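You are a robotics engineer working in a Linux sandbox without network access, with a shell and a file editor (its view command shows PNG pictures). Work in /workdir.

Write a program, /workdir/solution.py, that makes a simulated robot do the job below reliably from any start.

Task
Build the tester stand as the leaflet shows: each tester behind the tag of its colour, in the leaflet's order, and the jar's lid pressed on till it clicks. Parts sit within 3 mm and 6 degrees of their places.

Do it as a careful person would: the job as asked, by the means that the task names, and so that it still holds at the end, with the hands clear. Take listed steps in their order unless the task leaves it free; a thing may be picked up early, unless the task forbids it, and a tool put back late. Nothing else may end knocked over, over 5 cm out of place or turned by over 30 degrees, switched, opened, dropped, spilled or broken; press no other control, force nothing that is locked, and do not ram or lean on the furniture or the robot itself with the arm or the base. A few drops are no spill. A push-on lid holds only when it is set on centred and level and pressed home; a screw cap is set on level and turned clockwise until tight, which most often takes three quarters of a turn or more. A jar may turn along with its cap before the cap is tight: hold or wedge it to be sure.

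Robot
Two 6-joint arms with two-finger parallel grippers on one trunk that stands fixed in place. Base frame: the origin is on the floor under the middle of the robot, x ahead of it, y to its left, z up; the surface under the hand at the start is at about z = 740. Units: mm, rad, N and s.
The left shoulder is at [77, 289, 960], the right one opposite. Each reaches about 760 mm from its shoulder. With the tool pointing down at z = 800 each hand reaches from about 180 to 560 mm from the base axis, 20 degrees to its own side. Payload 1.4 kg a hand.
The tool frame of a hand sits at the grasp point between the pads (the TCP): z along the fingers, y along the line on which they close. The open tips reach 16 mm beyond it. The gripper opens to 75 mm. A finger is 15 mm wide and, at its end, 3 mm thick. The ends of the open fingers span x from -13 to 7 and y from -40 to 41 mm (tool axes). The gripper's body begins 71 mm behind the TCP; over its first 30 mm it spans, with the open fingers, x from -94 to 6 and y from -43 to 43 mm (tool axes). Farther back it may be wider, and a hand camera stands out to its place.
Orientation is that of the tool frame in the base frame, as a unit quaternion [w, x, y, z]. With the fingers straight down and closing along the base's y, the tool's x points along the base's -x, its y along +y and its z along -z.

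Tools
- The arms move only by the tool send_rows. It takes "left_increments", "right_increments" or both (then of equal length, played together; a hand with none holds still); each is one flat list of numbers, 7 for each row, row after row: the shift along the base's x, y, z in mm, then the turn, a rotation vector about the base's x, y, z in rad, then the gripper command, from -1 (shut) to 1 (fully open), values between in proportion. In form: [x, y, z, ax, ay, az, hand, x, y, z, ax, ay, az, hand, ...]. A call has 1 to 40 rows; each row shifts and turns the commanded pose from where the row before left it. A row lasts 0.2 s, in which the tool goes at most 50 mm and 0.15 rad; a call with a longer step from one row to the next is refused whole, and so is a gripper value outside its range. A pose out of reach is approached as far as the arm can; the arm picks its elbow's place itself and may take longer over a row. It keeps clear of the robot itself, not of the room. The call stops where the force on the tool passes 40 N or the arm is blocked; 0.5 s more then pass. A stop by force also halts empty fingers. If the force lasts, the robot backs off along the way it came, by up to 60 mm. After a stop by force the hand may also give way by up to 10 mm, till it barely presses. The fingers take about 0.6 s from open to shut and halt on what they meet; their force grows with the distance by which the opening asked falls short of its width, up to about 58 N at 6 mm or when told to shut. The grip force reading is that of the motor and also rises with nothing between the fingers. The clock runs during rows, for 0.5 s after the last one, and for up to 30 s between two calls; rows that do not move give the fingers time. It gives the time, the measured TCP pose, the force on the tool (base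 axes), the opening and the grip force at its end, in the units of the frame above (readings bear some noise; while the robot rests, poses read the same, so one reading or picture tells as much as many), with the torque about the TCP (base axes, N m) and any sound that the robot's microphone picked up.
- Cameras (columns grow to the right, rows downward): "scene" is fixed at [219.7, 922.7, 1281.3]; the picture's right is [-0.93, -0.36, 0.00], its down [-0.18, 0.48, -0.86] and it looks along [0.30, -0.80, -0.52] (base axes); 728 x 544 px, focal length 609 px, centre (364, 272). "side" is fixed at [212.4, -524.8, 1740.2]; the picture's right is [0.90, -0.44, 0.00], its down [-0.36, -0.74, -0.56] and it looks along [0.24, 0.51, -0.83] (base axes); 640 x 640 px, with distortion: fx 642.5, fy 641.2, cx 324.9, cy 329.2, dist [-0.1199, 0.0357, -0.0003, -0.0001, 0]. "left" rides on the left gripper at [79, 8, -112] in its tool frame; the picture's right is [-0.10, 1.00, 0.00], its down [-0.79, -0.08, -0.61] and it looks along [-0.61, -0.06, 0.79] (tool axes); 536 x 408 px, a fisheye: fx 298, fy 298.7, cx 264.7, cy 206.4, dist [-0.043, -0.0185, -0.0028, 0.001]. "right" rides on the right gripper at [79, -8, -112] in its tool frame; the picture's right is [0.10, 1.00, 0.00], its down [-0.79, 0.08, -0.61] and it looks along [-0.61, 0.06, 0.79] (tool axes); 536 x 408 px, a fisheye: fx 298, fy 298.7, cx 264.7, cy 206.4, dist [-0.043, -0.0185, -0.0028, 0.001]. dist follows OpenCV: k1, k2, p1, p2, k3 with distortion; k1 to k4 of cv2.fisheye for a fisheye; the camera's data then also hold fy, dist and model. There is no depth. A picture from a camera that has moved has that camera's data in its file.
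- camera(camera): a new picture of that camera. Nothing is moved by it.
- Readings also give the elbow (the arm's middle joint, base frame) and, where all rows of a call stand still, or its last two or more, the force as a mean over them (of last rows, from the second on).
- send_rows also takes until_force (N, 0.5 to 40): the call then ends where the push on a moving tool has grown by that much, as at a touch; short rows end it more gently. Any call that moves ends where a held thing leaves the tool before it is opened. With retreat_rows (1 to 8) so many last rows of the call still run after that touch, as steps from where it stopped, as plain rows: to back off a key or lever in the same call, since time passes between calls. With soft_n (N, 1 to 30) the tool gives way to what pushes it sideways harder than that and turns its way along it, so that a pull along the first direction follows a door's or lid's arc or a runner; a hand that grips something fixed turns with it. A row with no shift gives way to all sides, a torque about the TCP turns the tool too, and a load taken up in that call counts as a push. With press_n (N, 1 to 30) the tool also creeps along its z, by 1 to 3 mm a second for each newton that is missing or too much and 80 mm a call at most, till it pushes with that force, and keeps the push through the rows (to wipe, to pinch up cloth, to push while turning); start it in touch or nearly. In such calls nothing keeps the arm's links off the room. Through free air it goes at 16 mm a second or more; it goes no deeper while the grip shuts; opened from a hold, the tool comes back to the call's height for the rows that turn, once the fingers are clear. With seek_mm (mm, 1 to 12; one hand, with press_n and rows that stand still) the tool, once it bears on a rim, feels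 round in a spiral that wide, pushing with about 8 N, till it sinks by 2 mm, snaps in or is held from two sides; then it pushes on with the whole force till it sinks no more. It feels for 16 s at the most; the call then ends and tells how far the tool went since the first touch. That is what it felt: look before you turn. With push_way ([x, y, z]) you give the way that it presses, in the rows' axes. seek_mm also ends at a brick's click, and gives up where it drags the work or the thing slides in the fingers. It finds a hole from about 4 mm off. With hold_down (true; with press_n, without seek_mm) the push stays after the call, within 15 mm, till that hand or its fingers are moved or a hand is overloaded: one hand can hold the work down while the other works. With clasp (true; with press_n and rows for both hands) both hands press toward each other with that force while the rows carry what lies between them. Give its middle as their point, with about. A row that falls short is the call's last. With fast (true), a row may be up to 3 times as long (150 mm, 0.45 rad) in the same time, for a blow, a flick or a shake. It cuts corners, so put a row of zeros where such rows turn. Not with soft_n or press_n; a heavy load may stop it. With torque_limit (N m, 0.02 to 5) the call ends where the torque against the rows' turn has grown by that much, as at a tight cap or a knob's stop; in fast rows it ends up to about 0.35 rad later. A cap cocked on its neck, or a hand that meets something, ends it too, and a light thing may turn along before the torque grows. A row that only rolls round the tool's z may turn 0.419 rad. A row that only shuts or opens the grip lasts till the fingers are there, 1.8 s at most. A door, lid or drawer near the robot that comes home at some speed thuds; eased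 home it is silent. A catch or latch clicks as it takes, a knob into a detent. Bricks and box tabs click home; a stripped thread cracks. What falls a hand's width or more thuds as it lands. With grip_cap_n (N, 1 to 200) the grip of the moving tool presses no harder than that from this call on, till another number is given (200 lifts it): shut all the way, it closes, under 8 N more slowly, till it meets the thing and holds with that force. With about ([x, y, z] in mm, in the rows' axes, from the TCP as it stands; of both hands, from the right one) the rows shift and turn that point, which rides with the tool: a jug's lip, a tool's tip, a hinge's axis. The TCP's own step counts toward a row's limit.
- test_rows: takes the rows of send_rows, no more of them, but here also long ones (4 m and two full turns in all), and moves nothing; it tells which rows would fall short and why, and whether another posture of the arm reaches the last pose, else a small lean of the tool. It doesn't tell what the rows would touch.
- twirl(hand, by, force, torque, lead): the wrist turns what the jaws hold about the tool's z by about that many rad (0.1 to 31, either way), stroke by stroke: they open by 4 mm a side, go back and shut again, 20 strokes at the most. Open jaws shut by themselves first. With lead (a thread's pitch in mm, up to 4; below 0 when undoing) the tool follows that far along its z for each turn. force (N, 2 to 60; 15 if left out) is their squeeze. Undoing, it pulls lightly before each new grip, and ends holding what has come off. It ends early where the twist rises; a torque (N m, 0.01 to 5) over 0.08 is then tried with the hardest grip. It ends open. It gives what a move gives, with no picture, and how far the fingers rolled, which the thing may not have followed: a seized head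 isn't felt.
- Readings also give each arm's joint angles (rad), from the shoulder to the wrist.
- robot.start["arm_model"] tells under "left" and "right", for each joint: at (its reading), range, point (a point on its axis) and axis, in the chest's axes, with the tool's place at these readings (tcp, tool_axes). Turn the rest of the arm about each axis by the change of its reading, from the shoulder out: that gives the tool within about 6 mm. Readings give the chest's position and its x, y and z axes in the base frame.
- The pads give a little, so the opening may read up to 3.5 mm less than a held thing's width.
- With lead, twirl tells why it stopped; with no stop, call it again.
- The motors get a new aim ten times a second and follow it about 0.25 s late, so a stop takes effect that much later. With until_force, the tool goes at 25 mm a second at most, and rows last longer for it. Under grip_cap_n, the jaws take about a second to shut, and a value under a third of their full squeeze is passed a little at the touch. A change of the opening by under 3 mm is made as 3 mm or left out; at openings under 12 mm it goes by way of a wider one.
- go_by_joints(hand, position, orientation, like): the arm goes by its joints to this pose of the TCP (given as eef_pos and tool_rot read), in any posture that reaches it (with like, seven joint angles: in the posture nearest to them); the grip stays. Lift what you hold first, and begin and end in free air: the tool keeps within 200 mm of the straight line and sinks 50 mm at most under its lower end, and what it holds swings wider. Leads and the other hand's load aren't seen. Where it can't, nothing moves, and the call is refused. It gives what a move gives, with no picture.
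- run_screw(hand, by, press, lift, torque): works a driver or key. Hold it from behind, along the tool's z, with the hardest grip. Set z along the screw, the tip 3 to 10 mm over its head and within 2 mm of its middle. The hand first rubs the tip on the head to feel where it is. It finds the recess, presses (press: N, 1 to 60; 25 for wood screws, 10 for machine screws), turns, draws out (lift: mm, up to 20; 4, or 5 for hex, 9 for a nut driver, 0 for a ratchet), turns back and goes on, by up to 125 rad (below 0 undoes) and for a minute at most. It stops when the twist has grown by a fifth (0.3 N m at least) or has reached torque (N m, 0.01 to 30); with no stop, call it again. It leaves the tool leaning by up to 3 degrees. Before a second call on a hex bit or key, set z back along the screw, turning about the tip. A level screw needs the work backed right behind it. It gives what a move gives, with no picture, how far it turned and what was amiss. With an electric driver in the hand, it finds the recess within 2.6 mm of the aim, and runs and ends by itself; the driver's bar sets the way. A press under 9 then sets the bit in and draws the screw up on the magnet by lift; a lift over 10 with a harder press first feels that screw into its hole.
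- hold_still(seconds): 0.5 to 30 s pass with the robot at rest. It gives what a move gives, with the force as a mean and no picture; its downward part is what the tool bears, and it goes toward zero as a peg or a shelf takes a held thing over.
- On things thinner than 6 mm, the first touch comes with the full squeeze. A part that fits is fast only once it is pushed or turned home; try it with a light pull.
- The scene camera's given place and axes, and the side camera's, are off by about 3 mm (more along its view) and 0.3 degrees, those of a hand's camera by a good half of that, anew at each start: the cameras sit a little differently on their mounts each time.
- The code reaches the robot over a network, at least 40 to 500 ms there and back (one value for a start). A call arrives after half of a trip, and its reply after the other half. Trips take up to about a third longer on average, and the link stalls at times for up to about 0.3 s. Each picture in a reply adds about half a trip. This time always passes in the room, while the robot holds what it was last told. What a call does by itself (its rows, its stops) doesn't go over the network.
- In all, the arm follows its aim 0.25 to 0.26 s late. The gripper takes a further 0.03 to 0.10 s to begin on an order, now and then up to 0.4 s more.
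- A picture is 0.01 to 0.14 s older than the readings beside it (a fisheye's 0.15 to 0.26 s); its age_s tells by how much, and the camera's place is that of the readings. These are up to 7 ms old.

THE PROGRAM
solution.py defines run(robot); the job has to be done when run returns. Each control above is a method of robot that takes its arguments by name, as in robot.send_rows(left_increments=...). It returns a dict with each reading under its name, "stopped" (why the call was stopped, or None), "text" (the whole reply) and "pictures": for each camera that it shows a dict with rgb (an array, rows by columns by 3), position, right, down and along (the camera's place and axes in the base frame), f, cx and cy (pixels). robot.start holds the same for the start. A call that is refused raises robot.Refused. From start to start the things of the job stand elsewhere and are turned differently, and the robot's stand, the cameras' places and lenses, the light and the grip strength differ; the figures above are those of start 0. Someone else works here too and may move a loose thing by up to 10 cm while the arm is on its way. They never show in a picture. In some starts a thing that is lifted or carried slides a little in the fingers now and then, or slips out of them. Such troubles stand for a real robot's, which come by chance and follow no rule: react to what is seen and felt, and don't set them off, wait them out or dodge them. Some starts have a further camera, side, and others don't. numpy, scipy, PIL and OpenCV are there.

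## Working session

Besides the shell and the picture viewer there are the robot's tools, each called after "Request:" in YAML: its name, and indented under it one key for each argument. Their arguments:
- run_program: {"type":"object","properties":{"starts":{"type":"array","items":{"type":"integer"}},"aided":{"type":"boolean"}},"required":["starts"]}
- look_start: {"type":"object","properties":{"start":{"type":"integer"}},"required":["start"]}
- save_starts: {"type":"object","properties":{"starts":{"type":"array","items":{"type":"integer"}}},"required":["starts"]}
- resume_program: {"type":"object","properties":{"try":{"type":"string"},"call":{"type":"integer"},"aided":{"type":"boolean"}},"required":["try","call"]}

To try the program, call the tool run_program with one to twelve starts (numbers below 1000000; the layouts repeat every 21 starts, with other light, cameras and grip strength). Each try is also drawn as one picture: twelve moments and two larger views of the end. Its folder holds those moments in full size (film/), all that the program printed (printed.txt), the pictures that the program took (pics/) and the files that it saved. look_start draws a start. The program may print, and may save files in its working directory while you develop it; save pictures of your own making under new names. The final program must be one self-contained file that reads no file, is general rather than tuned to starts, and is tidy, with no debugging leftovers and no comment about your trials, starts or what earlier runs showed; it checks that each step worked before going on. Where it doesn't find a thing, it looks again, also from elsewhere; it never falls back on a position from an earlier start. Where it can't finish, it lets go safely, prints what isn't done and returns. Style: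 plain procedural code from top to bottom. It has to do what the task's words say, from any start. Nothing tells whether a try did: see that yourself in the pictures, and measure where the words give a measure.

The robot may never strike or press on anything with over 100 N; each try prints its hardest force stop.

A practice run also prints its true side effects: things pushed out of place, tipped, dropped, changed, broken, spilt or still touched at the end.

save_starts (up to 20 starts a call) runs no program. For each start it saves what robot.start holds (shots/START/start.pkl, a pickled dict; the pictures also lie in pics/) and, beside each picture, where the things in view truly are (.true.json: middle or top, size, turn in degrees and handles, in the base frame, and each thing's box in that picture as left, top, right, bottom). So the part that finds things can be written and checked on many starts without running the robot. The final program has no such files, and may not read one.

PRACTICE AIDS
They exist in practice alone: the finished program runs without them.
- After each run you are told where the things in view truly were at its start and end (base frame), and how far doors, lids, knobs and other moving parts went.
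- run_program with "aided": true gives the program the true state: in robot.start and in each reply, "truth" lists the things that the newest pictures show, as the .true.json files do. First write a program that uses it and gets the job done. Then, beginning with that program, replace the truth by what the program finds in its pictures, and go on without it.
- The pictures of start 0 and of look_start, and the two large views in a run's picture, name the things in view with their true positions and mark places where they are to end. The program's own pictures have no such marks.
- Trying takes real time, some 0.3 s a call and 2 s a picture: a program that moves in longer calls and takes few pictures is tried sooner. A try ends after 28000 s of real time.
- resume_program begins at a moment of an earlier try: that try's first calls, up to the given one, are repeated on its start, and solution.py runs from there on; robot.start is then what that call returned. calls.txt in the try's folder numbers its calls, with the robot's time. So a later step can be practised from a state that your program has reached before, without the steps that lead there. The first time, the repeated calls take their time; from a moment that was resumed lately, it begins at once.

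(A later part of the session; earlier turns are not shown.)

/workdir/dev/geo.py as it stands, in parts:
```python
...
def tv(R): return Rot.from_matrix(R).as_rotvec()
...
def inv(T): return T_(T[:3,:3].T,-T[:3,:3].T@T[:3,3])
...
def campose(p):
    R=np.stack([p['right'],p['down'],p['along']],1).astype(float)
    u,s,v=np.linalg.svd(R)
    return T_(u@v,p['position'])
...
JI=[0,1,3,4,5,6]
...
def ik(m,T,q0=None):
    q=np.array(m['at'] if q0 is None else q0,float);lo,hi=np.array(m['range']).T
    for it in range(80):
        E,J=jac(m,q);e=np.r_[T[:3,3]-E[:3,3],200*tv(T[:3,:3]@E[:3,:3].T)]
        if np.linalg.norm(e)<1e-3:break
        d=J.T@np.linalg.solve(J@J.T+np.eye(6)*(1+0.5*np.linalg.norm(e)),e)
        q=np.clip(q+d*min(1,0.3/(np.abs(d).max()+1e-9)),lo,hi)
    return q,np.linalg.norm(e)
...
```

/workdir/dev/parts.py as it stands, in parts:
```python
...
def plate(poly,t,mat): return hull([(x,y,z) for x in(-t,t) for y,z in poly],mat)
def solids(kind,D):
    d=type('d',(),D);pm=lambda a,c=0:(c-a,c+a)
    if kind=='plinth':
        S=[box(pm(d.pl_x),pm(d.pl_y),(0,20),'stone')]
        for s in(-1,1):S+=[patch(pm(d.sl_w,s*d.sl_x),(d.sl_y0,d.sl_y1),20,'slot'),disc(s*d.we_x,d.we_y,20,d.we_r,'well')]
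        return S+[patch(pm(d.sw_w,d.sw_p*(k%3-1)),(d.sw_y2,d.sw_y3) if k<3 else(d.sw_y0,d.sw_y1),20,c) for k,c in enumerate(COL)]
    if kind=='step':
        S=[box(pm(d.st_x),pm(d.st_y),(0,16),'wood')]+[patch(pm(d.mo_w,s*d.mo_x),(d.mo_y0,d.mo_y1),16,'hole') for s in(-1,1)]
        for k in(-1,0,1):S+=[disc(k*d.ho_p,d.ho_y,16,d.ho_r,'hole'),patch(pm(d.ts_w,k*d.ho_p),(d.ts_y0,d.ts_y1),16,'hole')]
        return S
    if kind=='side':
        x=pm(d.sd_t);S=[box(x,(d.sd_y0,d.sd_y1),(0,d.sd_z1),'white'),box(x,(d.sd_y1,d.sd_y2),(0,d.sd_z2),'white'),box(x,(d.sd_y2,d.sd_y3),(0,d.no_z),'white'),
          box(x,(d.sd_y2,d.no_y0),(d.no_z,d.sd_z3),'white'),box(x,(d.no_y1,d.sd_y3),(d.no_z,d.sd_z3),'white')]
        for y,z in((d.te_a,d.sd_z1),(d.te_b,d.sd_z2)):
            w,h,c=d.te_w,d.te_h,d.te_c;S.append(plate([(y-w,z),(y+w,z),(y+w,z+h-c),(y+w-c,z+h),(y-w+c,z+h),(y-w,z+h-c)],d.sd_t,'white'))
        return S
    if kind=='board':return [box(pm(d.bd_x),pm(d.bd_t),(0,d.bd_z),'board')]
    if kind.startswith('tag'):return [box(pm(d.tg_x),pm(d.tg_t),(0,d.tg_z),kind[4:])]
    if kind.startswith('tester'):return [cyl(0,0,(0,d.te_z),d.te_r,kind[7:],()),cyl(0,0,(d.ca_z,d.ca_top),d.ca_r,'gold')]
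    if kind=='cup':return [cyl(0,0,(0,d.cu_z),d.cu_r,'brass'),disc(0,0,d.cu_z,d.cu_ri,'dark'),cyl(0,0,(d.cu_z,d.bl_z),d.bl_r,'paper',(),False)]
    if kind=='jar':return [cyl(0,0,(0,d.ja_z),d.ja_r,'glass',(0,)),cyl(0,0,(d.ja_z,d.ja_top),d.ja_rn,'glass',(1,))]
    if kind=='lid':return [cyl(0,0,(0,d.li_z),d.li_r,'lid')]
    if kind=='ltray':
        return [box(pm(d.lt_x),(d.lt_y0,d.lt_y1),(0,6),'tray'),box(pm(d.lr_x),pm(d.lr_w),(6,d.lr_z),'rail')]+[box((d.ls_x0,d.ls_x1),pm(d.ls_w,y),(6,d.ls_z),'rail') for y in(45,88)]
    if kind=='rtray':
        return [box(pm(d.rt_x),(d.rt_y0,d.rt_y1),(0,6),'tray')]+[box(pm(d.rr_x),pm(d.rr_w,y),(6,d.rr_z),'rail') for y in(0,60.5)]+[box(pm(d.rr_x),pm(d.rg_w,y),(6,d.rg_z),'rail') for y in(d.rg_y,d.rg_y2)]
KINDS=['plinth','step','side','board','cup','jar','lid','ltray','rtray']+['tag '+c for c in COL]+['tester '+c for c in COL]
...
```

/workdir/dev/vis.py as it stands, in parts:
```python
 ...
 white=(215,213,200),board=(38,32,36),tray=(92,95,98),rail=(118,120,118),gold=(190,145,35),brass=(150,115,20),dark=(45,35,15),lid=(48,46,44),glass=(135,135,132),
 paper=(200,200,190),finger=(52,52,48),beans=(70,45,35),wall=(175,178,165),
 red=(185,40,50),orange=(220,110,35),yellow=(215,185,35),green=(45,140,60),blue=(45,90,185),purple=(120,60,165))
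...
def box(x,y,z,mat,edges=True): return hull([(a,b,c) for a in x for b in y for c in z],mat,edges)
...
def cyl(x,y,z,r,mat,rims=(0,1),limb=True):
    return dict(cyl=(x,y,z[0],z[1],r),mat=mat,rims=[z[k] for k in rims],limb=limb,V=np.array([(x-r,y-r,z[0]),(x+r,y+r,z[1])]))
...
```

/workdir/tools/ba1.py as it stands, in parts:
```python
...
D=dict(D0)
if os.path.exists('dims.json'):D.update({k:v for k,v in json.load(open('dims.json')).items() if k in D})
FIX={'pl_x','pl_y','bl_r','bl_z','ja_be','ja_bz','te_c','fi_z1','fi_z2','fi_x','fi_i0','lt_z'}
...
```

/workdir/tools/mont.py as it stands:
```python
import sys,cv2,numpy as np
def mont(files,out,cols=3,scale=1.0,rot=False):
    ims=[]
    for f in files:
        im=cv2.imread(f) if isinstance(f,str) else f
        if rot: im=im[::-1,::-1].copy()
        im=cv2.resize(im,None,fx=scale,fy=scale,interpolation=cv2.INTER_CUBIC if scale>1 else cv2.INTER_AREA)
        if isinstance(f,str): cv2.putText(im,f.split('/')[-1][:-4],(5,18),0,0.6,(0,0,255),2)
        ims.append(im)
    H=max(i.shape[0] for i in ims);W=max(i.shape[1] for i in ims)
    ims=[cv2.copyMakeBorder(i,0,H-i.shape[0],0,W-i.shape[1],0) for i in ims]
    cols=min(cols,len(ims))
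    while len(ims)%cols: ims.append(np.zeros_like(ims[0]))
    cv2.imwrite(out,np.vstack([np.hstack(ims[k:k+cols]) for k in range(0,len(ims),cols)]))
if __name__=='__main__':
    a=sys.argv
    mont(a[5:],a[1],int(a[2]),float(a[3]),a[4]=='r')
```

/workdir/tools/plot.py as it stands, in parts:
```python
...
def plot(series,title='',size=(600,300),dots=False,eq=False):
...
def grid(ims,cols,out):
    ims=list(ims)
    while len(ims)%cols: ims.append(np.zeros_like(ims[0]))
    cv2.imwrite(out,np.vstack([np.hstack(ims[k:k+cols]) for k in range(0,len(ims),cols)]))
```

View /workdir/viz/a.png

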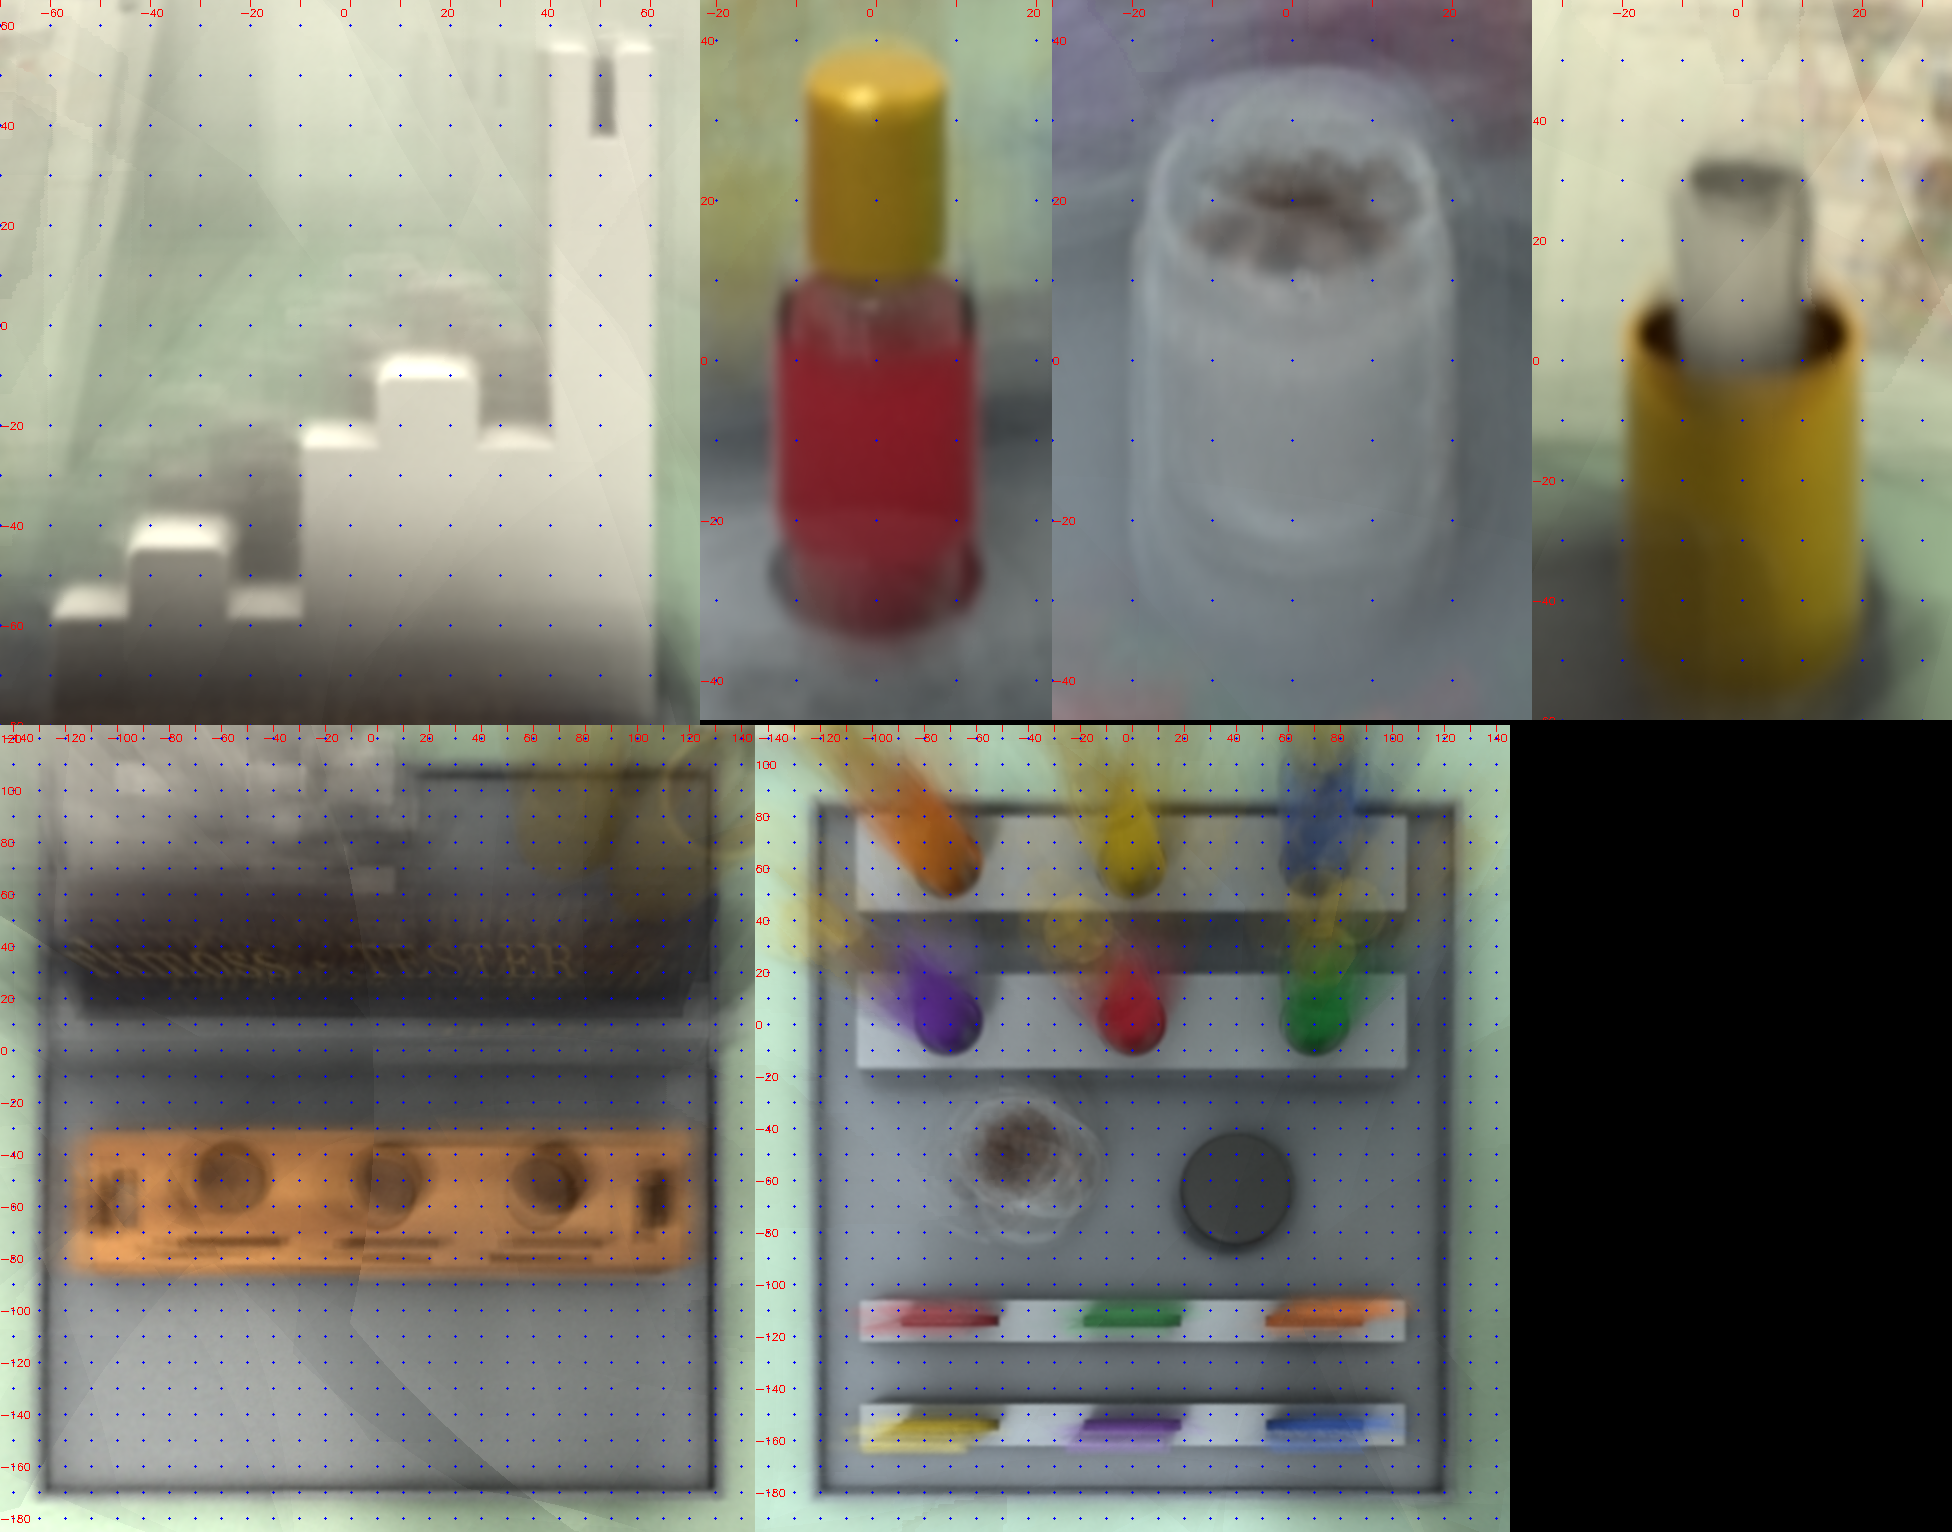

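```bash
cd /workdir; python3 - <<'E'
s=open('dev/parts.py').read()
s=s.replace("""        return [box(pm(d.lt_x),(d.lt_y0,d.lt_y1),(0,6),'tray'),box(""","""        return tray(d.lt_x,d.lt_y0,d.lt_y1,d.rim_w,d.rim_z)+[box(""")
s=s.replace("""        return [box(pm(d.rt_x),(d.rt_y0,d.rt_y1),(0,6),'tray')]+""","""        return tray(d.rt_x,d.rt_y0,d.rt_y1,d.rim_w,d.rim_z)+""")
s=s.replace("def solids(kind,D):\n    d=type","""D0.update(rim_w=3,rim_z=10)
def tray(x,y0,y1,w,z):
    return [box((-x+w,x-w),(y0+w,y1-w),(0,6),'tray',False)]+[box(a,b,(0,z),'rim') for a,b in(((-x,-x+w),(y0,y1)),((x-w,x),(y0,y1)),((-x+w,x-w),(y0,y0+w)),((-x+w,x-w),(y1-w,y1)))]
def solids(kind,D):
    d=type""",1)
s=s.replace("cyl(0,0,(d.cu_z,d.bl_z),d.bl_r,'paper',(),False)","cyl(0,0,(d.cu_z,d.bl_z),d.bl_r,'strips',(),False)")
open('dev/parts.py','w').write(s)
s=open('dev/vis.py').read()
s=s.replace("paper=(200,200,190),","paper=(200,200,190),rim=(92,95,98),strips=(150,150,140),").replace("SHADE={","SHADE={'rim':0.55,'strips':1.0,")
open('dev/vis.py','w').write(s)
import json
D=json.load(open('dims.json'));D.update(bl_r=11,bl_z=76,lt_x=130,lt_y0=-170,lt_y1=110,rt_x=125,rt_y0=-184,rt_y1=90,no_z=137.5,no_y1=52.6,cu_r=19.8);json.dump(D,open('dims.json','w'))
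E
python3 tools/ba1.py ba1.pkl 4,3,2,2,1.5 | tail -5
cat > tools/kin.py <<'E'
from ba0 import *
from plot import *
runs=pickle.load(open('ba1.pkl','rb'));ims=[];dat={}
for R in runs:
  for h in('left','right'):
    m=R['st']['arm_model'][h];Q=[];DQ=[];EE=[]
    for v in R['V']:
        if v['cam']!=h:continue
        E=campose(v['p'])@inv(v['X']);q=np.array(v['r'][h+'_joint angles']);Et=v['C']@inv(R['X'][h])
        Q.append(q);DQ.append(ik(m,Et,q)[0]-q);e=inv(E)@Et;EE.append(np.r_[Et[:3,3]-E[:3,3],np.degrees(tv(e[:3,:3]))])
    Q,DQ,EE=map(np.array,(Q,DQ,EE));dat[R['name'],h]=(Q,DQ)
    print(R['name'],h,'pos/rot err mean',EE.mean(0),'std',EE.std(0),'dq',DQ.mean(0)[JI]*1e3,DQ.std(0)[JI]*1e3)
for j in JI:
    for h in('left','right'):ims.append(plot([(Q[:,j],DQ[:,j]*1e3) for (n,hh),(Q,DQ) in dat.items() if hh==h],f'{h} j{j}',(450,260),True))
grid(ims,4,'viz/a.png')
E
python3 tools/kin.py
```

```text
1.5 0.8101805990820239 {'plinth': 0.15, 'side': 0.22, 'step': 0.17, 'board': 0.23, 'tester': 0.31, 'ltray': 0.16, 'rtray': 0.17, 'jar': 0.26, 'finger+': 0.11, 'finger-': 0.11, 'tag': 0.21, 'cup': 0.4, 'lid': 0.28}
pl_x=115.00, pl_y=95.00, sl_x=95.00, sl_w=4.18, sl_y0=-32.30, sl_y1=88.08, we_x=83.90, we_y=-65.04, we_r=20.39, sw_p=36.03, sw_w=16.31, sw_y0=-83.94, sw_y1=-66.20, sw_y2=-63.00, sw_y3=-45.20, st_x=107.98, st_y=24.02, mo_x=95.05, mo_w=4.34, mo_y0=-10.30, mo_y1=10.31, ho_p=58.02, ho_y=7.01, ho_r=12.92, ts_w=18.38, ts_y0=-17.68, ts_y1=-14.19, sd_t=4.22, sd_y0=-59.95, sd_y1=-9.88, sd_y2=40.27, sd_y3=60.06, sd_z1=41.63, sd_z2=75.62, sd_z3=154.80, te_a=-34.94, te_b=15.13, te_w=9.78, te_h=13.95, te_c=1.50, no_y0=47.13, no_y1=52.79, no_z=136.14, bd_x=110.68, bd_t=1.88, bd_z=59.36, tg_x=17.74, tg_t=1.42, tg_z=30.04, te_r=12.20, te_z=42.27, ca_r=8.60, ca_z=50.37, ca_top=71.40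, cu_r=18.83, cu_z=49.80, cu_ri=17.27, bl_r=11.00, bl_z=76.00, ja_r=19.93, ja_z=31.99, ja_rn=18.26, ja_top=42.10, ja_be=15.00, ja_bz=28.00, li_r=21.00, li_z=13.68, lt_x=129.51, lt_y0=-171.87, lt_y1=107.25, lt_z=10.00, lr_x=119.97, lr_w=9.28, lr_z=27.40, ls_w=11.03, ls_x0=-123.08, ls_x1=13.05, ls_z=19.55, rt_x=128.27, rt_y0=-182.89, rt_y1=93.89, rr_x=104.97, rr_w=18.17, rr_z=17.87, rg_w=8.00, rg_z=16.02, rg_y=-114.15, rg_y2=-154.15, rim_w=-0.00, rim_z=8.94, fi_z=14.90, fi_x=6.50, fi_xb=-5.86, fi_i0=0.00, fi_o0=2.56, fi_z1=-12.00, fi_i1=0.28, fi_o1=7.45, fi_xb1=-27.13, fi_z2=-50.00, fi_i2=4.46, fi_o2=23.31, fi_xb2=-67.45
[array([-39.91, -64.18]), array([ 40.14, -64.2 ]), array([106.06,  83.86])] [array([  78.58,    7.69, -111.44]), array([  76.95,   -8.77, -111.03])]
[array([-39.93, -64.14]), array([ 40.02, -64.24]), array([106.04,  67.62])] [array([  82.78,    6.94, -113.17]), array([  81.16,   -7.33, -110.01])]
[array([-36.3 , -64.07]), array([ 39.94, -64.23]), array([91.03, 69.12])] [array([  81.74,    7.88, -116.16]), array([  80.63,   -8.22, -115.28])]
007_start1 left pos/rot err mean [-1.01  1.07  2.86  1.21 -1.19 -0.11] std [1.05 1.87 1.95 1.25 1.45 0.45] dq [-15.25 -34.16  51.54 -45.27 -39.25 -10.93] [ 5.4   9.08 21.23 13.65  5.79  4.61]
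007_start1 right pos/rot err mean [-2.9   2.44  4.22 -0.74 -1.56  0.14] std [1.56 1.33 2.27 1.4  0.77 0.51] dq [  2.12 -49.81  77.4  -66.32 -13.22   3.89] [ 4.27 14.5  33.98 21.43  3.62  3.67]
007_start4 left pos/rot err mean [-1.19 -0.33  1.98  0.13 -0.73  0.39] std [0.96 1.17 1.16 0.86 0.37 0.33] dq [ -0.33 -28.89  43.05 -33.96  -3.05  -7.17] [ 4.63  9.77 22.68 13.98  5.78  4.1 ]
007_start4 right pos/rot err mean [-0.09 -1.77 -2.98  1.01  1.08 -2.03] std [1.53 2.32 2.88 1.48 1.38 0.38] dq [  9.33  34.6  -56.64  52.81  33.65 -24.98] [ 4.87 14.13 28.67 14.44  3.82  6.27]
007_start13 left pos/rot err mean [-1.57  0.25  0.84  0.39 -0.58 -2.53] std [1.47 1.31 1.34 0.42 0.36 0.22] dq [ -7.75 -17.36  26.23 -19.03 -13.03  37.22] [ 3.94  7.01 16.85 11.    6.72  2.98]
007_start13 right pos/rot err mean [-0.03 -2.32 -2.46  0.27  0.94 -2.97] std [1.74 3.11 1.71 1.12 0.54 0.4 ] dq [ -1.24  26.28 -40.15  41.47   0.62 -50.3 ] [ 5.85 12.06 23.07 13.03  4.8   5.49]
```

View /workdir/viz/a.png

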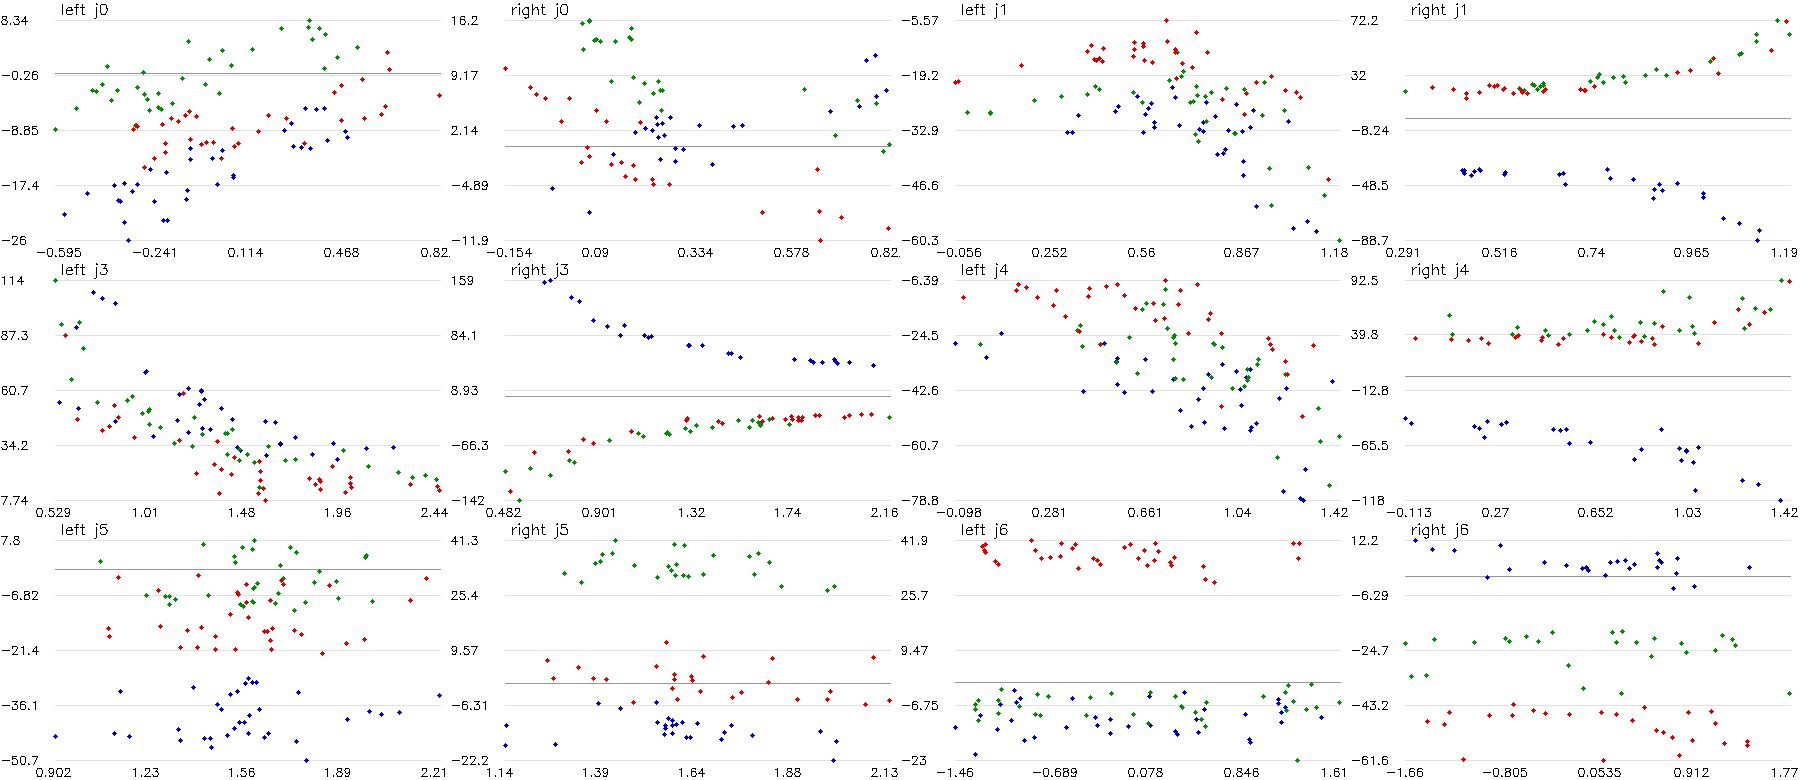

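```bash
cd /workdir; ls -la . dev tools; cat dev/geo.py; cat dev/base.py
```

```text
.:
total 286660
drwxr-xr-x  9 agent agent      4096 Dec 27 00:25 .
drwxr-xr-x 22 root  root       4096 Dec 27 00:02 ..
-rw-r--r--  1 agent agent 146734898 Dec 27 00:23 ba0.pkl
-rw-r--r--  1 agent agent 146748689 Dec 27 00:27 ba1.pkl
drwxr-xr-x  2 agent agent      4096 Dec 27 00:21 dev
-rw-r--r--  1 agent agent      2713 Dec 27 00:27 dims.json
drwxr-xr-x  2 agent agent      4096 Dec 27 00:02 pics
drwxr-xr-x 10 agent agent      4096 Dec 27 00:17 runs
drwxr-xr-x 42 agent agent      4096 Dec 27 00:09 shots
-rw-r--r--  1 agent agent      7786 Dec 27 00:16 solution.py
drwxr-xr-x  3 agent agent      4096 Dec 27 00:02 start0
drwxr-xr-x  2 agent agent      4096 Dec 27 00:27 tools
drwxr-xr-x  2 agent agent      4096 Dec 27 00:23 viz

dev:
total 48
drwxr-xr-x 2 agent agent  4096 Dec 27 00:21 .
drwxr-xr-x 9 agent agent  4096 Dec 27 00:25 ..
-rw-r--r-- 1 agent agent  1771 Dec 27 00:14 base.py
-rw-r--r-- 1 agent agent  1527 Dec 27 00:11 e1.py
-rw-r--r-- 1 agent agent   538 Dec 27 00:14 e2.py
-rw-r--r-- 1 agent agent  2734 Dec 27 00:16 e3.py
-rw-r--r-- 1 agent agent  3281 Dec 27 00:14 geo.py
-rw-r--r-- 1 agent agent  4421 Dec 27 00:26 parts.py
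-rw-r--r-- 1 agent agent 10199 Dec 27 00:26 vis.py

tools:
total 48
drwxr-xr-x 2 agent agent 4096 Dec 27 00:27 .
drwxr-xr-x 9 agent agent 4096 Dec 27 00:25 ..
-rw-r--r-- 1 agent agent 2557 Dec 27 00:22 ba0.py
-rw-r--r-- 1 agent agent 4288 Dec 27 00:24 ba1.py
-rw-r--r-- 1 agent agent  800 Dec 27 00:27 kin.py
-rw-r--r-- 1 agent agent  839 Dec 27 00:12 mont.py
-rw-r--r-- 1 agent agent 1230 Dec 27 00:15 plot.py
-rw-r--r-- 1 agent agent 1899 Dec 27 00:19 rect0.py
-rw-r--r-- 1 agent agent 2237 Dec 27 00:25 rect1.py
-rw-r--r-- 1 agent agent  650 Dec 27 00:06 survey.py
-rw-r--r-- 1 agent agent  755 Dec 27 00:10 survey2.py
import numpy as np, cv2
from scipy.spatial.transform import Rotation as Rot
def rv(v): return Rot.from_rotvec(np.asarray(v,float)).as_matrix()
def tv(R): return Rot.from_matrix(R).as_rotvec()
def quat(q): return Rot.from_quat([q[1],q[2],q[3],q[0]]).as_matrix()
def T_(R=np.eye(3),p=(0,0,0)):
    T=np.eye(4);T[:3,:3]=R;T[:3,3]=p;return T
def inv(T): return T_(T[:3,:3].T,-T[:3,:3].T@T[:3,3])
def Rz(d): return rv([0,0,np.radians(d)])
def Ry(d): return rv([0,np.radians(d),0])
def Rx(d): return rv([np.radians(d),0,0])
def ap(T,P): return np.asarray(P,float)@T[:3,:3].T+T[:3,3]
def campose(p):
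    R=np.stack([p['right'],p['down'],p['along']],1).astype(float)
    u,s,v=np.linalg.svd(R)
    return T_(u@v,p['position'])
def proj(p,Pc):
    Pc=np.asarray(Pc,float);x,y,z=Pc[...,0],Pc[...,1],Pc[...,2]
    m=p.get('model');d=p.get('dist')
    if m=='fisheye':
        r=np.hypot(x,y)+1e-9;t=np.arctan2(r,z);t2=t*t
        k=t*(1+t2*(d[0]+t2*(d[1]+t2*(d[2]+t2*d[3]))))/r;u,v=x*k,y*k
    else:
        u,v=x/z,y/z
        if d is not None:
            r2=u*u+v*v;k=1+r2*(d[0]+r2*(d[1]+r2*d[4]))
            u,v=u*k+2*d[2]*u*v+d[3]*(r2+2*u*u),v*k+d[2]*(r2+2*v*v)+2*d[3]*u*v
    return np.stack([p['f']*u+p['cx'],p.get('fy',p['f'])*v+p['cy']],-1)
def ray(p,uv):
    uv=np.asarray(uv,float);u=(uv[...,0]-p['cx'])/p['f'];v=(uv[...,1]-p['cy'])/p.get('fy',p['f'])
    m=p.get('model');d=p.get('dist')
    if m=='fisheye':
        r=np.hypot(u,v)+1e-9;t=r.copy()
        for _ in range(12):
            t2=t*t;t=np.minimum(r/(1+t2*(d[0]+t2*(d[1]+t2*(d[2]+t2*d[3])))),1.5)
        return np.stack([u/r*np.sin(t),v/r*np.sin(t),np.cos(t)],-1)
    a,b=u.copy(),v.copy()
    if d is not None:
        for _ in range(12):
            r2=a*a+b*b;k=1+r2*(d[0]+r2*(d[1]+r2*d[4]))
            a,b=(u-2*d[2]*a*b-d[3]*(r2+2*a*a))/k,(v-d[2]*(r2+2*b*b)-2*d[3]*a*b)/k
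    o=np.stack([a,b,np.ones_like(a)],-1);return o/np.linalg.norm(o,axis=-1,keepdims=True)
def tri(obs):
    A=np.zeros((3,3));b=np.zeros(3)
    for p,C,uv in obs:
        d=C[:3,:3]@ray(p,uv);M=np.eye(3)-np.outer(d,d);A+=M;b+=M@C[:3,3]
    return np.linalg.solve(A,b)
def fk(m,q,frames=False):
    T=np.eye(4);Ts=[]
    for a,p,q0,qi in zip(m['axis'],m['point'],m['at'],q):
        a=np.array(a,float)
        if a.any():
            R=rv(a/np.linalg.norm(a)*(qi-q0));T=T@T_(R,np.array(p)-R@p)
        Ts.append(T)
    u,s,v=np.linalg.svd(np.array(m['tool_axes']).T)
    E=T_(p=(0,0,960))@T@T_(u@v,m['tcp'])
    return (E,Ts) if frames else E
JI=[0,1,3,4,5,6]
def jac(m,q):
    E,Ts=fk(m,q,True);J=np.zeros((6,7))
    for i in JI:
        a=Ts[i][:3,:3]@np.array(m['axis'][i]);p=ap(Ts[i],m['point'][i])+[0,0,960]
        J[:3,i]=np.cross(a,E[:3,3]-p);J[3:,i]=a*200
    return E,J
def ik(m,T,q0=None):
    q=np.array(m['at'] if q0 is None else q0,float);lo,hi=np.array(m['range']).T
    for it in range(80):
        E,J=jac(m,q);e=np.r_[T[:3,3]-E[:3,3],200*tv(T[:3,:3]@E[:3,:3].T)]
        if np.linalg.norm(e)<1e-3:break
        d=J.T@np.linalg.solve(J@J.T+np.eye(6)*(1+0.5*np.linalg.norm(e)),e)
        q=np.clip(q+d*min(1,0.3/(np.abs(d).max()+1e-9)),lo,hi)
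    return q,np.linalg.norm(e)
def down(yaw=0,tilt=0,roll=0): return Rz(yaw)@Ry(-tilt)@Rz(roll)@np.diag([-1.,1,-1])
def pose(r,h): return T_(quat(r[h+'_tool_rot']),r[h+'_eef_pos'])
import time,pickle
LOG=[]
class S: pass
def init(robot):
    np.set_printoptions(precision=2,suppress=True,linewidth=200)
    S.robot=robot;S.r=robot.start;S.m=robot.start['arm_model']
    S.C={h:pose(S.r,h) for h in('left','right')};S.g={'left':1,'right':1}
    S.q={h:np.array(S.r[h+'_joint angles']) for h in S.C}
    LOG.append(('start',{k:v for k,v in S.r.items()}))
def path(h,Ts,g=None,**kw):
    g=S.g[h] if g is None else g;S.g[h]=g
    rows=[]
    for B in Ts:
        A=S.C[h];rows+=[float(x) for x in list(B[:3,3]-A[:3,3])+list(tv(B[:3,:3]@A[:3,:3].T))+[g]];S.C[h]=B
    for k in range(0,len(rows),280):
        S.r=S.robot.send_rows(**{h+'_increments':rows[k:k+280]},**kw)
        if S.r['stopped'] or 'short' in S.r['text']: print('!!',S.r['stopped'],[l for l in S.r['text'].split('\n') if 'short' in l])
    S.q[h]=ik(S.m[h],S.C[h],S.q[h])[0]
    LOG.append(('move',h,S.C[h].copy(),S.q[h].copy(),S.r))
    return S.r
def line(h,B,g=None,step=25,rstep=0.1,rest=0,**kw):
    A=S.C[h];d=B[:3,3]-A[:3,3];w=tv(B[:3,:3]@A[:3,:3].T)
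    n=int(max(1,np.ceil(np.linalg.norm(d)/step),np.ceil(np.linalg.norm(w)/rstep)))
    return path(h,[T_(rv(w*k/n)@A[:3,:3],A[:3,3]+d*k/n) for k in range(1,n+1)]+[B]*rest,g,**kw)
def jmove(h,q,g=None,rest=0,step=0.08):
    q0=S.q[h];n=int(max(1,np.ceil(np.abs(q-q0).max()/step)))
    while True:
        Ts=[fk(S.m[h],q0+(q-q0)*k/n) for k in range(n+1)]
        if all(np.linalg.norm(a[:3,3]-b[:3,3])<45 and np.linalg.norm(tv(a[:3,:3]@b[:3,:3].T))<0.14 for a,b in zip(Ts,Ts[1:])):break
        n+=1
    S.q[h]=q
    return path(h,Ts[1:]+[Ts[-1]]*rest,g)
def snap(c):
    r=S.robot.camera(camera=c);LOG.append(('pic',c,r['pictures'][c],S.r,r.get('truth')));return r['pictures'][c]
def save(): pickle.dump(LOG,open('log.pkl','wb'))
```

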